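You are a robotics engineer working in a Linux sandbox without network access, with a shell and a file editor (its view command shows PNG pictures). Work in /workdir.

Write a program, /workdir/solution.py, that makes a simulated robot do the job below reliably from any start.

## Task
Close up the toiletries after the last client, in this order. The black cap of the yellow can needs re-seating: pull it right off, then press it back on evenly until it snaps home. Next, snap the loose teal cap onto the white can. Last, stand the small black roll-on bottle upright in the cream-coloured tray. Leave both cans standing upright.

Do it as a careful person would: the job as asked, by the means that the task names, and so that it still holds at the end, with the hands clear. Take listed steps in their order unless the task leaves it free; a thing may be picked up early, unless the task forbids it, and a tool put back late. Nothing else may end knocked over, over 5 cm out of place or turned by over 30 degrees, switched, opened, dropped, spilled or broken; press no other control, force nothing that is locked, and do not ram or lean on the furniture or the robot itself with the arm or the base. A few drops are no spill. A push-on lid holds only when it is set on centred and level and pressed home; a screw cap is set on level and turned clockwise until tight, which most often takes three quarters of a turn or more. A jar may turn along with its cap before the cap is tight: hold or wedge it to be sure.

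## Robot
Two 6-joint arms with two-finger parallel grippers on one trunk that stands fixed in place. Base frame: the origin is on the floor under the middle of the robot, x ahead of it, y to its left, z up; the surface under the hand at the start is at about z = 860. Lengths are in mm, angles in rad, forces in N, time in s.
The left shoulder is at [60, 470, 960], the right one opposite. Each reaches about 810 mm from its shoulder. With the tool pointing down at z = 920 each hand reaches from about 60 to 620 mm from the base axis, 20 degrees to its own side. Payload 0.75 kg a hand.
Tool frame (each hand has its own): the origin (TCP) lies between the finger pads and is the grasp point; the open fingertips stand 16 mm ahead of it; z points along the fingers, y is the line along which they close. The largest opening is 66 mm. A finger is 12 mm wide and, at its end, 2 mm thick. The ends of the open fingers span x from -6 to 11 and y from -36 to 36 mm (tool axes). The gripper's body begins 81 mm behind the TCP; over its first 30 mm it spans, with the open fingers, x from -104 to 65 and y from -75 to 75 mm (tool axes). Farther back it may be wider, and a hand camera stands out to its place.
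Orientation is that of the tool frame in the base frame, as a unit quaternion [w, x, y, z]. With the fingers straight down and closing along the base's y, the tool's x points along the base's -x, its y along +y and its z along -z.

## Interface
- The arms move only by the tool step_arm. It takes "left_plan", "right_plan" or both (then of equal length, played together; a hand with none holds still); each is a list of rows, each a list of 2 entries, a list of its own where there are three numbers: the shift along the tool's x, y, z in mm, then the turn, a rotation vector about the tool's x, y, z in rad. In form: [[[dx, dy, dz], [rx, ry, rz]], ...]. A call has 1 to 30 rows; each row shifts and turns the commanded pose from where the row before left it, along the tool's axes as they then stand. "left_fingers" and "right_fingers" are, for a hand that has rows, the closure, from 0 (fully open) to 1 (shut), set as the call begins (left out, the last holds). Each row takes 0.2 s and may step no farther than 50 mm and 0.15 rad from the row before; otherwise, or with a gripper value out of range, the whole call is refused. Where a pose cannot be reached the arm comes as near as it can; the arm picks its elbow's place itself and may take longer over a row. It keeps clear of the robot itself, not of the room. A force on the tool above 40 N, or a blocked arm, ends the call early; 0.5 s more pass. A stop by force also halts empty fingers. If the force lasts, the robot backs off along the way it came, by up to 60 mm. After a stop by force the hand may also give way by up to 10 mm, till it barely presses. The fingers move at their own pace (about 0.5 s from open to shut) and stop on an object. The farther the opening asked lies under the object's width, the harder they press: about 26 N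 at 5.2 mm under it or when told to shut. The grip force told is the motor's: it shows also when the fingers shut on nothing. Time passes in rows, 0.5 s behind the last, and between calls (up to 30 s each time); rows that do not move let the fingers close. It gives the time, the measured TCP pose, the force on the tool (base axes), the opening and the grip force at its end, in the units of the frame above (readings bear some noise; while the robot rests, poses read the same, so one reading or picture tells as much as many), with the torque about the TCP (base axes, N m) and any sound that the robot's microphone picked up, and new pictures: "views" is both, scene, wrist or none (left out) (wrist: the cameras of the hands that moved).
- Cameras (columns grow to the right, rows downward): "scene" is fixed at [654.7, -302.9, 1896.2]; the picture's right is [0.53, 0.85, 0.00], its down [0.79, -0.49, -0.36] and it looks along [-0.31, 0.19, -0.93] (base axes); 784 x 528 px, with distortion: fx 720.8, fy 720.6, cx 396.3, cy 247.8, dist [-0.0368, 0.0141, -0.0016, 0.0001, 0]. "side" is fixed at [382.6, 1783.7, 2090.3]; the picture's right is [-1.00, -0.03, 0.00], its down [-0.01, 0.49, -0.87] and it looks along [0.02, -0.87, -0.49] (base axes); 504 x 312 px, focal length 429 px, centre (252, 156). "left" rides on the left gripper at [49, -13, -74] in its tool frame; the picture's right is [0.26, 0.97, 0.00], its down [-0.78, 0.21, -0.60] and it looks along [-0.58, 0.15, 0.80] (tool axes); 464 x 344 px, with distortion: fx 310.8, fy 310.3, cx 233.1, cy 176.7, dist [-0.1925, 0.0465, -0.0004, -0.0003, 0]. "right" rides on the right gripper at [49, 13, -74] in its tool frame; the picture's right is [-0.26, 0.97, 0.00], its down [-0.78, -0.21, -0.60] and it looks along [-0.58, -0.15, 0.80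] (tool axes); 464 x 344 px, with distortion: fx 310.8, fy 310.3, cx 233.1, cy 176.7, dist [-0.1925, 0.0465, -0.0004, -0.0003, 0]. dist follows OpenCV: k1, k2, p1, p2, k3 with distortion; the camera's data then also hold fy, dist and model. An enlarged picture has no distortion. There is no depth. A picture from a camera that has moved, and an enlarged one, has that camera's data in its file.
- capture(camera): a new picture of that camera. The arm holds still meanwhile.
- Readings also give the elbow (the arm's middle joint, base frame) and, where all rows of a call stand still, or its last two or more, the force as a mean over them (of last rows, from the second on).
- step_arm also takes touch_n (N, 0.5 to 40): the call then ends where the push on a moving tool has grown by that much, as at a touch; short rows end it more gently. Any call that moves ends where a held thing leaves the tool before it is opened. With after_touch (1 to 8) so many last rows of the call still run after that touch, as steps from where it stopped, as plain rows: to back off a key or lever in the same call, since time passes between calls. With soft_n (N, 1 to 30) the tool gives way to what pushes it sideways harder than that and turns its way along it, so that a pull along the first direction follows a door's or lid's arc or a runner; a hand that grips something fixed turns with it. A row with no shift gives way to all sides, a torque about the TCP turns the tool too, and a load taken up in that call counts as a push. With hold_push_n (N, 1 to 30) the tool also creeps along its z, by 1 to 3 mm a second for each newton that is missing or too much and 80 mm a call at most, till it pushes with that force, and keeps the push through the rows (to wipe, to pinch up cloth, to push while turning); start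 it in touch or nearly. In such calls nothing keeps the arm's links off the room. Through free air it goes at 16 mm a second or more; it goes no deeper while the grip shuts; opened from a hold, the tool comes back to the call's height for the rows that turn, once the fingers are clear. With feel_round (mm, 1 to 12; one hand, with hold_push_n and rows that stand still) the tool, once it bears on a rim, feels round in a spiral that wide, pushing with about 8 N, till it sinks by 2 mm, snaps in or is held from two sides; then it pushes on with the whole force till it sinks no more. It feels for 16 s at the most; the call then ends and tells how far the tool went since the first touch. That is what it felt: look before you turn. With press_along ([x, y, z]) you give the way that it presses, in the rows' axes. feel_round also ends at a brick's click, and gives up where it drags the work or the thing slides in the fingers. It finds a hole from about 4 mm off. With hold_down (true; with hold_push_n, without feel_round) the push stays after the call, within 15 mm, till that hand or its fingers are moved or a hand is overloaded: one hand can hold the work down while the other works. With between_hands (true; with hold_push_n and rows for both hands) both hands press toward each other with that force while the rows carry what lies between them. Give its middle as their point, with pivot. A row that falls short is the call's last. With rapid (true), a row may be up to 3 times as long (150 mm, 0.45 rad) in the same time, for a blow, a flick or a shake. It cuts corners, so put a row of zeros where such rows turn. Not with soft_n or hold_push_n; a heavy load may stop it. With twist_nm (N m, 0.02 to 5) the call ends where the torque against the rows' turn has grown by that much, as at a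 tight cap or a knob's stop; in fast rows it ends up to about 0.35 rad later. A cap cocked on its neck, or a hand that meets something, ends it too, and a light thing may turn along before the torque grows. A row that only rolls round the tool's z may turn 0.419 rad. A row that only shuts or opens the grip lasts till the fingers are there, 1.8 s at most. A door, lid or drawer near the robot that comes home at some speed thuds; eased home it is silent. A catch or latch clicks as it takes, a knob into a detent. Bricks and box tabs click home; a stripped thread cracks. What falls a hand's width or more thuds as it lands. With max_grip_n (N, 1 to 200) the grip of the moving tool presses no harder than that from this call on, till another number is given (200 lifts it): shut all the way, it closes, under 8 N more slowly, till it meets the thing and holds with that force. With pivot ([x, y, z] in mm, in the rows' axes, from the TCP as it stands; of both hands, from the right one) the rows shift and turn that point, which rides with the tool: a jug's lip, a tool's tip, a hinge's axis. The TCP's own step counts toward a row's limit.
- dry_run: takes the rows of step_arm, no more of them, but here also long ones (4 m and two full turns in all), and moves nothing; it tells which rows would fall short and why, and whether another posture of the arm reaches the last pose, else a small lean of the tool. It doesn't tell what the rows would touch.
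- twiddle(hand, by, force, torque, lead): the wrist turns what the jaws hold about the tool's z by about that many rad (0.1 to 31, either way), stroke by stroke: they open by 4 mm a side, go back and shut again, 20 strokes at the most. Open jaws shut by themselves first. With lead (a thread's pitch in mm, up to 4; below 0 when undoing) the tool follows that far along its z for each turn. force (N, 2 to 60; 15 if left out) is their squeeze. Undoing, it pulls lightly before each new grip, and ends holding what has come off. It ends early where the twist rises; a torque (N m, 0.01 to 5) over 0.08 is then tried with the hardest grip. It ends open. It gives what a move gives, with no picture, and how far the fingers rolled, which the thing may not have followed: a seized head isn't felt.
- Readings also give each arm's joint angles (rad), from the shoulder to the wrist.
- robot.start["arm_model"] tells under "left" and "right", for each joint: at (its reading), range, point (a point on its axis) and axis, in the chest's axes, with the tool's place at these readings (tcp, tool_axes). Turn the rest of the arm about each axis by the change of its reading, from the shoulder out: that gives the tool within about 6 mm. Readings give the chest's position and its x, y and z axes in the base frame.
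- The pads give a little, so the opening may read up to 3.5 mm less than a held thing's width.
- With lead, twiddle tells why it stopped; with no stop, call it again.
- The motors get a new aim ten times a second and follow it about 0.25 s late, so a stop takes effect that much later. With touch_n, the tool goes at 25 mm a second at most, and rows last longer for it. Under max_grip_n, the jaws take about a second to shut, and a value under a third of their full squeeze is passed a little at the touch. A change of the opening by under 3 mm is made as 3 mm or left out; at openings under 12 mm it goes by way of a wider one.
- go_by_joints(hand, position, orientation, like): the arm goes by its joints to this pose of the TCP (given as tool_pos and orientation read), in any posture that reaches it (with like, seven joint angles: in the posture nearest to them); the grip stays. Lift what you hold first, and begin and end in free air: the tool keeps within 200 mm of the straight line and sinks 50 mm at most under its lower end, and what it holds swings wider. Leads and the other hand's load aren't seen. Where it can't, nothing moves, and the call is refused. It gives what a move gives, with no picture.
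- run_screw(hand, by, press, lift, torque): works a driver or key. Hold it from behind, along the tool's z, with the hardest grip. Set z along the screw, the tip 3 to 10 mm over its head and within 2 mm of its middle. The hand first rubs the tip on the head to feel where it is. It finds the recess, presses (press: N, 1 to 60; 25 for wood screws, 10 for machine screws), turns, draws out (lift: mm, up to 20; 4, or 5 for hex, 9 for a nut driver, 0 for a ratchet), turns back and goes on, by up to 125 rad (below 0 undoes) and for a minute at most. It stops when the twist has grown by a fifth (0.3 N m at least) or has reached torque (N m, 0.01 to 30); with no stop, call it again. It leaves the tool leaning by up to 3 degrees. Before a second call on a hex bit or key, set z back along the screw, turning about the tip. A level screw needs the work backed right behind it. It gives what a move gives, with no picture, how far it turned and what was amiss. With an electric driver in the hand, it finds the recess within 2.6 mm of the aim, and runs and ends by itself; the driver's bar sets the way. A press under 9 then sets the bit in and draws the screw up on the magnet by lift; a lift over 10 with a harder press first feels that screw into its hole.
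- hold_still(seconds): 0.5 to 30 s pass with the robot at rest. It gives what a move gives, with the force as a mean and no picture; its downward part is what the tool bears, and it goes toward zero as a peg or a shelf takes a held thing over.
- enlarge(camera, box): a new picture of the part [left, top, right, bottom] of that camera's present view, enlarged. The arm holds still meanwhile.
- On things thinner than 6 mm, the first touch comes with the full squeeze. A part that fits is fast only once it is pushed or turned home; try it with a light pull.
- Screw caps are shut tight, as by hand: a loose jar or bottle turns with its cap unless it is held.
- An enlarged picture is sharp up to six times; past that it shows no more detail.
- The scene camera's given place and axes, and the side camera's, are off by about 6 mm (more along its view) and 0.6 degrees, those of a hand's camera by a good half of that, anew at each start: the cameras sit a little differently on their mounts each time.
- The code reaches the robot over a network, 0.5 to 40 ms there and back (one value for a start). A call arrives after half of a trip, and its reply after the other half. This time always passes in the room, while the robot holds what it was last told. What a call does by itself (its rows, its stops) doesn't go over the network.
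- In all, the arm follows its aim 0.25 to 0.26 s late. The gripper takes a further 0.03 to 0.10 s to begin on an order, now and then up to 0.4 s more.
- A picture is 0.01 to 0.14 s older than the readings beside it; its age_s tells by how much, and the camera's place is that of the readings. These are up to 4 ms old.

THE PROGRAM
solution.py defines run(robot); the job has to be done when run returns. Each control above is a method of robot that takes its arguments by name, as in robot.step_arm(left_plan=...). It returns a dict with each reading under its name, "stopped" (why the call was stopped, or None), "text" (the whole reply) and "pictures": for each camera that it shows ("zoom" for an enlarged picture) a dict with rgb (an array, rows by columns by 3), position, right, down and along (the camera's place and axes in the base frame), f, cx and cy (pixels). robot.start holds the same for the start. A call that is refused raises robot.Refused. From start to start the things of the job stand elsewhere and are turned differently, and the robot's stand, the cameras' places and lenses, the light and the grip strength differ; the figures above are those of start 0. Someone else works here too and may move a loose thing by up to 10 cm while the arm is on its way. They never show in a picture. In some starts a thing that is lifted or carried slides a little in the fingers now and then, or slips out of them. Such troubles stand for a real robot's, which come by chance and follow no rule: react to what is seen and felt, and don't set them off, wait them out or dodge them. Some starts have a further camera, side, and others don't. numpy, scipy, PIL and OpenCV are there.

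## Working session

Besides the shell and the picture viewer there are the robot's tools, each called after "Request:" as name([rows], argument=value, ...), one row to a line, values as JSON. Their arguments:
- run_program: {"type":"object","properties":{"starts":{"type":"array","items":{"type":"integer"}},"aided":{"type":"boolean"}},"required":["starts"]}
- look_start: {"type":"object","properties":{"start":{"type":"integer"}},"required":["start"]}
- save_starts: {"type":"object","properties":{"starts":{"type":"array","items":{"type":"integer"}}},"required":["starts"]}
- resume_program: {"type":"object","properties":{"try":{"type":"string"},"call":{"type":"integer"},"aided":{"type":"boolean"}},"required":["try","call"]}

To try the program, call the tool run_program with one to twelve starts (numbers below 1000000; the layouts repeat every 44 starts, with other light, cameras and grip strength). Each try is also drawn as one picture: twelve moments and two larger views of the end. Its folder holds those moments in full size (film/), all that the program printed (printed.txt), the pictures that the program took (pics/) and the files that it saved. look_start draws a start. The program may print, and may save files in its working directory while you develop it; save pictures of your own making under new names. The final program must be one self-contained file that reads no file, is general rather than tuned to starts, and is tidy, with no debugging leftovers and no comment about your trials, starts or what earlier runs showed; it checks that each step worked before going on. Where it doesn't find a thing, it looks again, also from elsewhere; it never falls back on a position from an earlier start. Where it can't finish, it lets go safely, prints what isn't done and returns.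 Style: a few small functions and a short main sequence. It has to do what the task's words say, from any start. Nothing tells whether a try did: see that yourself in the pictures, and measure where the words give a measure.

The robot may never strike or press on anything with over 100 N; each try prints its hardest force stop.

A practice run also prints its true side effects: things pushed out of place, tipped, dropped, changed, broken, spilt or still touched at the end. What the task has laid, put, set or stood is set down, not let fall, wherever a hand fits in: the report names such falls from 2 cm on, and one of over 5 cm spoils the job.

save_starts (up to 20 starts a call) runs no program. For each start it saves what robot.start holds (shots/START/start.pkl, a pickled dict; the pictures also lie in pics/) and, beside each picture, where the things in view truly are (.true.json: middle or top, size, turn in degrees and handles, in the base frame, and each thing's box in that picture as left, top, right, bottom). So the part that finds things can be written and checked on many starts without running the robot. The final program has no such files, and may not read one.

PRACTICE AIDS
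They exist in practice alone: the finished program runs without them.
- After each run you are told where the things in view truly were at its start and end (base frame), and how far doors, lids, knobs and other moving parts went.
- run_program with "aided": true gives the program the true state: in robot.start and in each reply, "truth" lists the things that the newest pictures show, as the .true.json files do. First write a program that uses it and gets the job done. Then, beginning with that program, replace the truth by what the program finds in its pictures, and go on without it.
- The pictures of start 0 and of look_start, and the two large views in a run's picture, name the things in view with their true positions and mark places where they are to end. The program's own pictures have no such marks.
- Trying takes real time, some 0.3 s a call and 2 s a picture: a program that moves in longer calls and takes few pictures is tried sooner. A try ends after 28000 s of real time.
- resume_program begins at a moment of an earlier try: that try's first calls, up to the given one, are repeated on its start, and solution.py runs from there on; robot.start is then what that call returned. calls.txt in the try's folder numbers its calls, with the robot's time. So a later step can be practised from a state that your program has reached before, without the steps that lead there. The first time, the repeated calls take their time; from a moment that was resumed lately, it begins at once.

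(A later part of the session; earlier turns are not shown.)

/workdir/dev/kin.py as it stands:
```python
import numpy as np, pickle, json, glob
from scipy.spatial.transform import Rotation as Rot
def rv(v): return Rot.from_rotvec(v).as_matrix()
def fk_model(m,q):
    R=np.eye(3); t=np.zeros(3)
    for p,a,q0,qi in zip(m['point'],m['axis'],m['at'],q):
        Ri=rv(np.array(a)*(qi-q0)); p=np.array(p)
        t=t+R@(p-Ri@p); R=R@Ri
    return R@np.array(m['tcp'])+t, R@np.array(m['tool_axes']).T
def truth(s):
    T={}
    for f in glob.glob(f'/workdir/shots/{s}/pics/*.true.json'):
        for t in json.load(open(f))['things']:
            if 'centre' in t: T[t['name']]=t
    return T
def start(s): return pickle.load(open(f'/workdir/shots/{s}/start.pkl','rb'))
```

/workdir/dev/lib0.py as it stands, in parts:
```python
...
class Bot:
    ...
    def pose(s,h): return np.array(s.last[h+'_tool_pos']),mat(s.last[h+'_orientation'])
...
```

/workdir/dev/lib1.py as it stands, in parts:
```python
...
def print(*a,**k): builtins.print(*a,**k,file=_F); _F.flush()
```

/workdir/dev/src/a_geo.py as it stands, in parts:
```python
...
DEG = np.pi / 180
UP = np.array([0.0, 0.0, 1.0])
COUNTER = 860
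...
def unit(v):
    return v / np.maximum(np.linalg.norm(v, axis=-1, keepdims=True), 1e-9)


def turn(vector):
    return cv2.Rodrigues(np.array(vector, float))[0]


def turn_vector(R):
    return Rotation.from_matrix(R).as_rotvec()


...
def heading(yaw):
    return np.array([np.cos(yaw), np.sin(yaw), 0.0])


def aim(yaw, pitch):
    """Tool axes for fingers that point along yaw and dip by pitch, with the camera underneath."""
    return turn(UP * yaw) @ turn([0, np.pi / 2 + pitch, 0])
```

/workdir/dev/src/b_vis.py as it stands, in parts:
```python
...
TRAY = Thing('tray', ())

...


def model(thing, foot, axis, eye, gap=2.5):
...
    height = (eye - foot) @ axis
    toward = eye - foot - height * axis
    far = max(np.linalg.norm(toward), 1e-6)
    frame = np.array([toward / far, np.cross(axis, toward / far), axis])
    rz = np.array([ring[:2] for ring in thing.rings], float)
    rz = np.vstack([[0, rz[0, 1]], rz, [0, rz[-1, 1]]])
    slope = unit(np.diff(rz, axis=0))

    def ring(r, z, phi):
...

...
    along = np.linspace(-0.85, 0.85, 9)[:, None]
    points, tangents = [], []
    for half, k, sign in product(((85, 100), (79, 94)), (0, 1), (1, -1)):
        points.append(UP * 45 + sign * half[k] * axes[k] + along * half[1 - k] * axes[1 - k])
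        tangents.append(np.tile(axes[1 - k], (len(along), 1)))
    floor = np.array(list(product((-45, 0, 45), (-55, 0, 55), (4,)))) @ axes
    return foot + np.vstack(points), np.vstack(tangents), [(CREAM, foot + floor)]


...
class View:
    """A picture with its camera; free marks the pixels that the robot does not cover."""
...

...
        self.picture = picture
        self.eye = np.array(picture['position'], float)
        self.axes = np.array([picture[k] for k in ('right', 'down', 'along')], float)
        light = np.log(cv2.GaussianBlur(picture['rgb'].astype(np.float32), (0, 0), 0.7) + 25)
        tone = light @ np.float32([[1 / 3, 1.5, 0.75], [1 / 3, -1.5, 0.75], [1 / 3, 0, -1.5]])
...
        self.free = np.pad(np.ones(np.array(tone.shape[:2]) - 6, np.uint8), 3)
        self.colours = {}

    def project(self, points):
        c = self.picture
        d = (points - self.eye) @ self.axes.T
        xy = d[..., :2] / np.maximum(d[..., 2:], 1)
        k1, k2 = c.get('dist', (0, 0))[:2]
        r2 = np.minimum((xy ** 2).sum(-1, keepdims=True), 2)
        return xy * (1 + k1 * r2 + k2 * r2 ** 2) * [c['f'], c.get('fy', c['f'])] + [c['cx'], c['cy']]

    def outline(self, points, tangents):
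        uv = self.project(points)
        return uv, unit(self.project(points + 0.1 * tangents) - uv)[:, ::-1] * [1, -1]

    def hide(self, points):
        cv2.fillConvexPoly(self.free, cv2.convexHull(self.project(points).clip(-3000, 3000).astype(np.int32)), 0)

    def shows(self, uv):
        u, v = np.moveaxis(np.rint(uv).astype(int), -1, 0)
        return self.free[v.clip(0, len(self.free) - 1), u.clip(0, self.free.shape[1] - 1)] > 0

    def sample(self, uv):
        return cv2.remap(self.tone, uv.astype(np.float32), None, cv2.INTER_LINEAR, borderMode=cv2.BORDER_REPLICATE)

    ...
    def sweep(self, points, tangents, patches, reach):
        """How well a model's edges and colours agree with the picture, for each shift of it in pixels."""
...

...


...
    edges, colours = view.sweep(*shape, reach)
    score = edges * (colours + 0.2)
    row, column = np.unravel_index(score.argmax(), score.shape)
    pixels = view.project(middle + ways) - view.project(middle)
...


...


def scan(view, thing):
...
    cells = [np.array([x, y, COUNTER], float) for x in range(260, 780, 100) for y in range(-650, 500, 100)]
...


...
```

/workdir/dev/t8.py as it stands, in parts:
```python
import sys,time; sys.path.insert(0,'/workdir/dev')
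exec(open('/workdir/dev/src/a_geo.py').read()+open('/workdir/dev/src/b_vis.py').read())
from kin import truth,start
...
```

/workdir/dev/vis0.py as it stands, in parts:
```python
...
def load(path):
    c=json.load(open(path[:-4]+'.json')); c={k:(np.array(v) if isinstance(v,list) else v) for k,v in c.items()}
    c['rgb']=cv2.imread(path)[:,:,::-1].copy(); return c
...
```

```bash
cd /workdir/dev/src; python3 - <<'E'
s=open('b_vis.py').read()
s=s[:s.index('\n\ndef best_shift')]
s=s.replace("Sight = namedtuple('Sight', 'score foot axis')","""
# Where a thing was seen, and how well. The axis of the tray is the direction of its short side.
Sight = namedtuple('Sight', 'score thing foot axis')""")
s=s.replace('''def model(thing, foot, axis, eye, gap=2.5):
    """What an eye sees of a round thing: outline points, their tangents, and points by colour."""
''','''def model(thing, foot, axis, eye, gap=2.5):
    """What an eye sees of a thing: outline points, their tangents, and points by colour."""
    if thing is TRAY:
        return tray_model(foot, axis)
''')
s=s.replace('''def tray_model(foot, yaw):
    """The same for the tray: both edges of its rim, and its floor."""
    axes = turn(UP * yaw).T
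''','''def tray_model(foot, axis):
    """Both edges of the tray's rim, and its floor."""
    axes = np.array([axis, np.cross(UP, axis), UP])
''')
s=s.replace("def __init__(self, picture):","def __init__(self, picture, beige=None):")
s=s.replace("""        self.tone = tone - np.median(tone[tone[..., 0] >= np.median(tone[..., 0])], axis=0)
""","""        self.beige = np.median(tone[tone[..., 0] >= np.median(tone[..., 0])], axis=0) if beige is None else beige
        self.tone = tone - self.beige
""")
s+='''
    def steps(self, uv, normal, reach):
        """Offset and strength of the edges that cross each point's normal."""
        offset = np.arange(-reach - 1, reach + 1.01, 0.5)
        line = uv[:, None] + offset[:, None] * normal[:, None]
        tone = sum(self.sample(line + k * normal[:, None, ::-1] * [1, -1]) for k in (-1.5, 0, 1.5)) / 3
        step = np.linalg.norm(tone[:, 2:] - tone[:, :-2], axis=2)
        a, b, c = step[:, :-2], step[:, 1:-1], step[:, 2:]
        peak = (b > a) & (b >= c) & self.shows(line[:, 2:-2])
        return offset[2:-2] + 0.25 * (a - c) / np.minimum(a - 2 * b + c, -1e-9), peak * b / (b + 0.03)


def slide(view, sight, span, ways, gap=4):
    """Shift a sight by up to span along two ways, to where the picture agrees best with it."""
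    shape = model(sight.thing, sight.foot, sight.axis, view.eye, gap)
    middle = shape[0][np.linalg.norm(view.project(shape[0]) - view.project(view.eye + view.axes[2]), axis=1).argmin()]
    reach = min(int(span * view.picture['f'] / np.linalg.norm(middle - view.eye)) + 2, 110)
    edges, colours = view.sweep(*shape, reach)
    score = edges * (colours + 0.2)
    row, column = np.unravel_index(score.argmax(), score.shape)
    pixels = view.project(middle + ways) - view.project(middle)
    move = np.linalg.lstsq(pixels.T, [column - reach, row - reach], rcond=None)[0] @ ways
    return sight._replace(score=float(score[row, column]), foot=sight.foot + move)


def ranked(sights):
    return sorted(sights, key=lambda sight: -sight.score)


def scan(view, thing):
    """The likeliest places on the whole counter for a thing."""
    cells = [np.array([x, y, COUNTER], float) for x in range(260, 780, 100) for y in range(-650, 500, 100)]
    axes = [heading(yaw * DEG) for yaw in range(0, 180, 5)] if thing is TRAY else [UP]
    rough = [slide(view, Sight(0, thing, foot, axis), 70, np.eye(3)[:2])
             for foot in cells if view.shows(view.project(foot)) for axis in axes]
    return ranked(slide(view, sight, 8, np.eye(3)[:2]) for sight in ranked(rough)[:20])


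def refine(view, sight, sway):
    """Pull a sight onto the nearest edges; sway is about how far its axis may be off."""
    thing, foot, axis = sight[1:]
    tilts = np.linalg.svd(axis[None])[2][1:]
    prior = np.diag([15.0 ** -2] * 3 + [sway ** -2] * 2)
    for reach in (8, 6, 4, 3, 2, 2):
        points, tangents, _ = model(thing, foot, axis, view.eye)
        uv, normal = view.outline(points, tangents)
        seen = view.shows(uv)
        if seen.sum() < 15:
            return sight._replace(score=0)
        points, uv, normal = points[seen], uv[seen], normal[seen]
        offset, strength = view.steps(uv, normal, reach + 2)
        middle = foot + axis * ((points - foot) @ axis).mean()
        moves = [*np.eye(3), *(np.cross(tilt, points - middle) for tilt in tilts)]
        J = np.stack([((view.project(points + 1e-4 * m) - uv) * normal).sum(1) * 1e4 for m in moves], 1)
        change, undo = np.zeros(5), np.r_[0, 0, 0, tilts @ np.cross(axis, sight.axis)]
        for spread in reach / np.array([1.5, 2.2, 3]):
            weight = strength ** 2 * np.exp(-0.5 * ((offset - (J @ change)[:, None]) / spread) ** 2) / 4
            pick = np.arange(len(uv)), weight.argmax(1)
            change = np.linalg.solve((J.T * weight[pick]) @ J + prior, J.T @ (weight * offset)[pick] + prior @ undo)
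        R = turn(change[3:] @ tilts)
        foot, axis = middle + change[:3] + R @ (foot - middle), R @ axis
    return Sight(float((strength[pick] * np.exp(-0.5 * (offset[pick] - J @ change) ** 2)).mean()), thing, foot, axis)


def locate(view, sight, span, sway):
    """Find a thing in a close view, within span of where it is expected and about sway of its lean."""
    top = sight.thing.rings[-1][1] - 25
    centre = sight.foot + top * sight.axis
    ray = unit(centre - view.eye)
    rough = []
    for depth, roll in product(np.linspace(-span, span, 2 * int(span / 6) + 1), np.arange(-5, 6) * 0.035):
        if abs(roll) <= 1.5 * sway:
            axis = turn(ray * roll) @ sight.axis
            guess = sight._replace(foot=centre + ray * depth - top * axis, axis=axis)
            rough.append(slide(view, guess, span, view.axes[:2], 2.5))
    return ranked(refine(view, guess, sway) for guess in ranked(rough)[:4])[0]

'''
open('b_vis.py','w').write(s)
E
cat > c_arm.py <<'E'

# ---------------------------------------------------------------- the arms

SHOULDER = {'left': np.array([60.0, 470, 960]), 'right': np.array([60.0, -470, 960])}
OTHER = {'left': 'right', 'right': 'left'}
UPPER_ARM, FOREARM, HAND = np.array([60.0, 0, 300]), 300.0, 199.3
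SPAN = np.linalg.norm(UPPER_ARM) + FOREARM
LOW, HIGH = np.array([[-3.05, -1.81, 0.04, -3.05, -1.83, -3.05], [3.05, 1.22, 3.1, 3.05, 2.19, 3.05]])
STIFFNESS = np.array([60, 230, 230, 78, 45, 10]) * 1000.0  # N mm / rad
LAG = np.array([-3, -2, -2, -3, -2, -3]) / 1000  # rad that a rising joint trails its command
# The open hand as boxes (lowest and highest corner, tool axes), from the fingertips back to the wrist.
BOXES = np.array([[[-8, -38, 0], [11, 38, 16]], [[-16, -55, -22], [15, 55, 0]], [[-30, -75, -81], [16, 75, -22]],
                  [[30, -35, -81], [65, 35, -65]], [[-104, -75, -125], [65, 75, -81]], [[-45, -45, -230], [45, 45, -125]]])
# Edges of a finger that its camera sees, and a hull round the finger; y counts from the pad.
FINGER_EDGES = (((10.2, 0.3, 16.4), (-1.5, 0.3, 16.4), 6), ((-1.5, 0.3, 16.4), (-18.1, 4.9, -29.3), 30),
                ((13.5, 16, -12.2), (8.3, 4.3, 14), 20))
FINGER_HULL = np.array([(11, -0.7, 17), (-2.5, -0.7, 17), (-26, 5.5, -48), (-10, 40, -35), (15, 22, -22), (9, 3, 17)])
STILL = [[0, 0, 0], [0, 0, 0]]


class Trouble(Exception):
    """Something did not go as it should."""


def mirror(hand):
    return np.array([-1, 1, 1, -1, 1, -1]) if hand == 'left' else np.ones(6)


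def forward(hand, q):
    """The tool's pose at these joint angles."""
    q = q * mirror(hand)
    R = turn(UP * q[0]) @ turn([0, q[1], 0])
    elbow = SHOULDER[hand] + R @ UPPER_ARM
    R = R @ turn([0, q[2] - np.pi / 2, 0])
    wrist = elbow + FOREARM * R[:, 0]
    R = R @ turn([q[3], 0, 0]) @ turn([0, q[4], 0]) @ turn([q[5], 0, 0])
    return wrist + HAND * R[:, 0], R @ turn([0, np.pi / 2, 0])


def inverse(hand, pose, near=np.zeros(6)):
    """Joint angles for a pose, with the wrist nearest to near; out of reach, those of the stretched arm."""
    wrist = pose[0] - HAND * pose[1][:, 2] - SHOULDER[hand]
    far, upper = np.clip(np.linalg.norm(wrist), 20, SPAN - 0.2), SPAN - FOREARM
    yaw, rise = np.arctan2(wrist[1], wrist[0]), np.arctan2(wrist[2], np.hypot(*wrist[:2]))
    lean = np.arctan2(*UPPER_ARM[::-2]) - rise - np.arccos((upper ** 2 + far ** 2 - FOREARM ** 2) / (2 * upper * far))
    dip = np.arccos((FOREARM ** 2 + far ** 2 - upper ** 2) / (2 * FOREARM * far)) - rise
    M = aim(yaw, dip - np.pi / 2).T @ pose[1] @ turn([0, -np.pi / 2, 0])
    both = [mirror(hand) * [yaw, lean, dip - lean + np.pi / 2, np.arctan2(s * M[1, 0], -s * M[2, 0]),
                            s * np.arccos(np.clip(M[0, 0], -1, 1)), np.arctan2(s * M[0, 1], s * M[0, 2])] for s in (1, -1)]
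    return min(both, key=lambda q: np.abs(q - near)[3:].sum())


def spare_reach(hand, pose):
    return SPAN - np.linalg.norm(pose[0] - HAND * pose[1][:, 2] - SHOULDER[hand])


def bearing(hand, point):
    return np.arctan2(*(point - SHOULDER[hand])[1::-1])


def between(start, goal, step=15, angle=0.08):
    """Poses along the straight way from start to goal, start left out."""
    shift, twist = goal[0] - start[0], turn_vector(start[1].T @ goal[1])
    count = int(max(np.linalg.norm(shift) / step, np.linalg.norm(twist) / angle)) + 1
    return [(start[0] + shift * t, start[1] @ turn(twist * t)) for t in np.arange(1, count + 1) / count]


def moved(pose, shift):
    return pose[0] + shift, pose[1]


def to_tool(pose, sight):
    return sight._replace(foot=pose[1].T @ (sight.foot - pose[0]), axis=pose[1].T @ sight.axis)


def to_base(pose, sight):
    return sight._replace(foot=pose[0] + pose[1] @ sight.foot, axis=pose[1] @ sight.axis)


class Arm:
    """One arm. Its joints are soft and stick, so each command is set off by the lag that it will have."""

    def __init__(self, robot, hand):
        self.robot, self.hand = robot, hand
        self.read(robot.start)
        self.command, self.lag = self.pose, LAG
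        self.load, self.aloft = None, False
        picture = robot.start['pictures'][hand]
        view = View(picture)
        self.beige, self.axes = view.beige, view.axes @ self.pose[1]
        self.eye = self.pose[1].T @ (view.eye - self.pose[0]) - self.finger_offset(view)

    def read(self, reply):
        w, x, y, z = reply[self.hand + '_orientation']
        self.pose = np.array(reply[self.hand + '_tool_pos']), Rotation.from_quat([x, y, z, w]).as_matrix()
        self.q = inverse(self.hand, self.pose, np.delete(reply[self.hand + '_joint angles'], 2))
        self.width = reply[self.hand + '_gripper_width']
        self.text = reply['text']

    def on_finger(self, points, side):
        return self.pose[0] + (points + [0, self.width / 2, 0]) * [1, side, 1] @ self.pose[1].T

    def finger_offset(self, view):
        """How far the fingers lie from where the camera's given mount puts them, in tool axes."""
        points, tangents = [], []
        for side, (a, b, count) in product((1, -1), FINGER_EDGES):
            points.append(self.on_finger(np.linspace(a, b, count + 2)[1:-1], side))
            tangents.append(np.gradient(points[-1], axis=0) * side)
        uv, normal = view.outline(np.vstack(points), np.vstack(tangents))
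        points, normal, offset = np.vstack(points)[view.shows(uv)], normal[view.shows(uv)], np.zeros(3)
        for span, width in ((10, 3), (1.5, 1)):
            trials = offset + span * np.mgrid[-1:1.01:0.1, -1:1.01:0.1, -1:1.01:0.2].reshape(3, -1).T
            uv = view.project(points + (trials @ self.pose[1].T)[:, None])
            contrast = view.sample(uv + width * normal) - view.sample(uv - width * normal)
            offset = trials[np.abs(np.tanh(contrast[..., 0]).mean(1)).argmax()]
        return offset

    def look(self):
        p, R = self.pose
        picture = self.robot.capture(camera=self.hand)['pictures'][self.hand]
        right, down, along = self.axes @ R.T
        view = View(dict(picture, position=p + R @ self.eye, right=right, down=down, along=along), self.beige)
        hull = np.linspace(FINGER_HULL, np.roll(FINGER_HULL, -1, 0), 10).reshape(-1, 3)
        for side in (1, -1):
            view.hide(self.on_finger(hull, side))
        return view

    def lag_for(self, q, change):
        """What the joints will trail by at q after such a change; one that stays keeps what it has."""
        radius = np.linalg.norm((forward(self.hand, q)[0] - SHOULDER[self.hand])[:2])
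        band = np.array([6, 0.075 * radius + 1, 16, 6, 12, 6]) / 1000
        now = np.clip(self.q - inverse(self.hand, self.command, self.q), self.lag, self.lag + band)
        return np.where(np.abs(change) > 0.0015, self.lag + band * (change < 0), now)

    def rows(self, poses):
        rows = []
        for goal in poses:
            for p, R in between(self.command, goal, 45, 0.14):
                p0, R0 = self.command
                rows.append([(R0.T @ (p - p0)).tolist(), turn_vector(R0.T @ R).tolist()])
                self.command = p, R
        return rows

    def jump(self, pose):
        """Go by the joints, through free air."""
        q, self.lag = inverse(self.hand, pose), LAG
        q = np.clip(q - self.lag_for(q, q - self.q), LOW, HIGH)
        p, R = forward(self.hand, q)
        x, y, z, w = Rotation.from_matrix(R).as_quat().tolist()
        reply = self.robot.go_by_joints(hand=self.hand, position=p.tolist(), orientation=[w, x, y, z],
                                        like=np.insert(q, 2, 0).tolist())
        self.command = p, R
        take_in(reply, [self])

    def glide(self, pose, step=15, free=True):
        """Go straight; in free air, learn from what is left over."""
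        path, q = [], self.q
        for waypoint in between(self.pose, pose, max(step, np.linalg.norm(pose[0] - self.pose[0]) / 20)):
            q = inverse(self.hand, waypoint, q)
            path.append(q)
        change = q - self.q
        lag = self.lag_for(q, change)
        play({self: [forward(self.hand, np.clip(q - lag, LOW, HIGH)) for q in path]})
        if free:
            self.lag = np.clip(self.lag + 0.8 * (np.abs(change) > 0.0015) * (self.q - q), -0.03, 0.03)

    def settle(self, pose, within=2.0):
        for _ in range(3):
            self.glide(pose)
            if np.linalg.norm(self.pose[0] - pose[0]) < within:
                break

    def straining(self, q, force):
        """The command under which the tool, stuck at q, bears on something with this force."""
        here = forward(self.hand, q)[0]
        J = np.array([forward(self.hand, q + dq)[0] - here for dq in 1e-5 * np.eye(6)]) * 1e5
        wind_up = J @ force / STIFFNESS
        lag = self.lag_for(q, np.sign(wind_up)) if np.any(force) else (self.lag_for(q, q * 0 + 1) + self.lag_for(q, q * 0 - 1)) / 2
        return forward(self.hand, np.clip(q + wind_up - lag, LOW, HIGH))

    def fingers(self, closure):
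        take_in(self.robot.step_arm(**{self.hand + '_plan': [STILL] * 4, self.hand + '_fingers': closure}), [self])


def take_in(reply, arms):
    """Update arms from a reply; a stop or a lost load is trouble."""
    cut_short = reply['stopped'] or ('short by' in reply['text'] and 'a pose was out of reach')
    for arm in arms:
        arm.read(reply)
        if cut_short:
            arm.command = arm.pose
        if arm.load and arm.width < 2 * arm.load.thing.rings[0][0] - 20:
            cut_short = f'the {arm.load.thing.name} slipped out of the fingers'
            arm.load, arm.aloft = None, False
    if cut_short:
        raise Trouble(cut_short)


def play(paths):
    """Command each arm through its poses, all in one call."""
    plans = {arm.hand + '_plan': arm.rows(poses) for arm, poses in paths.items()}
    count = max(map(len, plans.values()))
    plans = {name: rows + [STILL] * (count - len(rows)) for name, rows in plans.items()}
    for first in range(0, count, 30):
        take_in(next(iter(paths)).robot.step_arm(**{name: rows[first:first + 30] for name, rows in plans.items()}), paths)

E
cat > /workdir/dev/t9.py <<'E'
import sys,time; sys.path.insert(0,'/workdir/dev')
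exec(''.join(open('/workdir/dev/src/'+f).read() for f in ('a_geo.py','b_vis.py','c_arm.py')))
from kin import truth,start
np.set_printoptions(precision=2,suppress=True,linewidth=200)
class R: pass
for s in (8,0,1,2,3,4,5,6,7):
    r=R(); r.start=start(s)
    for h in SHOULDER:
        t0=time.time(); a=Arm(r,h); v=View(r.start['pictures'][h])
        print(s,h,a.finger_offset(v),a.q-np.delete(r.start[h+'_joint angles'],2),forward(h,a.q)[0]-a.pose[0],a.beige,round(time.time()-t0,1))
E
python3 /workdir/dev/t9.py
```

```text
8 left [-4.15  4.85 -0.6 ] [-0.   -0.    0.01  0.   -0.    0.  ] [-0.  0.  0.] [5.2  0.24 0.43] 0.4
8 right [3.3  0.85 2.6 ] [-0. -0.  0. -0. -0.  0.] [ 0.  0. -0.] [5.17 0.29 0.52] 0.4
0 left [ 0.45  1.85 -0.6 ] [-0.   -0.    0.01  0.   -0.    0.  ] [ 0. -0.  0.] [5.29 0.24 0.37] 0.4
0 right [ 1.3 -2.  -4.6] [-0. -0.  0. -0. -0.  0.] [-0.  0.  0.] [5.1  0.32 0.46] 0.4
1 left [-2.85 -2.15  2.3 ] [ 0.   -0.    0.01 -0.   -0.    0.  ] [-0.  0.  0.] [5.22 0.19 0.43] 0.3
1 right [-2.85  0.85  3.4 ] [-0. -0.  0. -0. -0.  0.] [ 0.  0. -0.] [5.18 0.33 0.57] 0.4
2 left [ 2.3  -1.55 -2.  ] [ 0.   -0.    0.01 -0.   -0.01  0.  ] [ 0.  0. -0.] [5.48 0.16 0.26] 0.4
2 right [-1.3   1.45 -2.6 ] [-0.   -0.    0.01  0.   -0.    0.  ] [-0. -0.  0.] [5.13 0.3  0.49] 0.4
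3 left [-2.   0.  -2.6] [ 0.   -0.    0.01  0.   -0.    0.  ] [ 0.  0. -0.] [5.17 0.23 0.44] 0.4
3 right [ 0.55 -1.7  -1.7 ] [ 0. -0.  0.  0. -0.  0.] [0. 0. 0.] [5.07 0.36 0.62] 0.4
4 left [-2.   -0.85  0.  ] [-0.   -0.    0.01 -0.   -0.    0.  ] [-0.  0.  0.] [5.25 0.24 0.37] 0.3
4 right [-2.3  0.3  1.7] [ 0. -0.  0.  0. -0.  0.] [-0. -0.  0.] [5.12 0.3  0.45] 0.3
5 left [-1.15 -2.   -0.6 ] [ 0. -0.  0.  0. -0.  0.] [-0.  0.  0.] [5.33 0.17 0.21] 0.4
5 right [-4.55 -1.7   2.5 ] [-0. -0.  0. -0. -0.  0.] [-0. -0.  0.] [5.   0.31 0.41] 0.3
6 left [ 2.45  2.3  -4.3 ] [ 0. -0.  0.  0. -0.  0.] [ 0.  0. -0.] [5.37 0.19 0.3 ] 0.3
6 right [ 5.3  -0.15  4.6 ] [ 0. -0.  0.  0. -0.  0.] [0. 0. 0.] [5.14 0.33 0.54] 0.4
7 left [-5.   4.7  3.1] [-0. -0.  0.  0. -0.  0.] [0. 0. 0.] [5.4  0.24 0.4 ] 0.4
7 right [ 3.45  0.15 -2.9 ] [-0.   -0.    0.01  0.   -0.    0.  ] [ 0. -0.  0.] [5.23 0.31 0.5 ] 0.4
```

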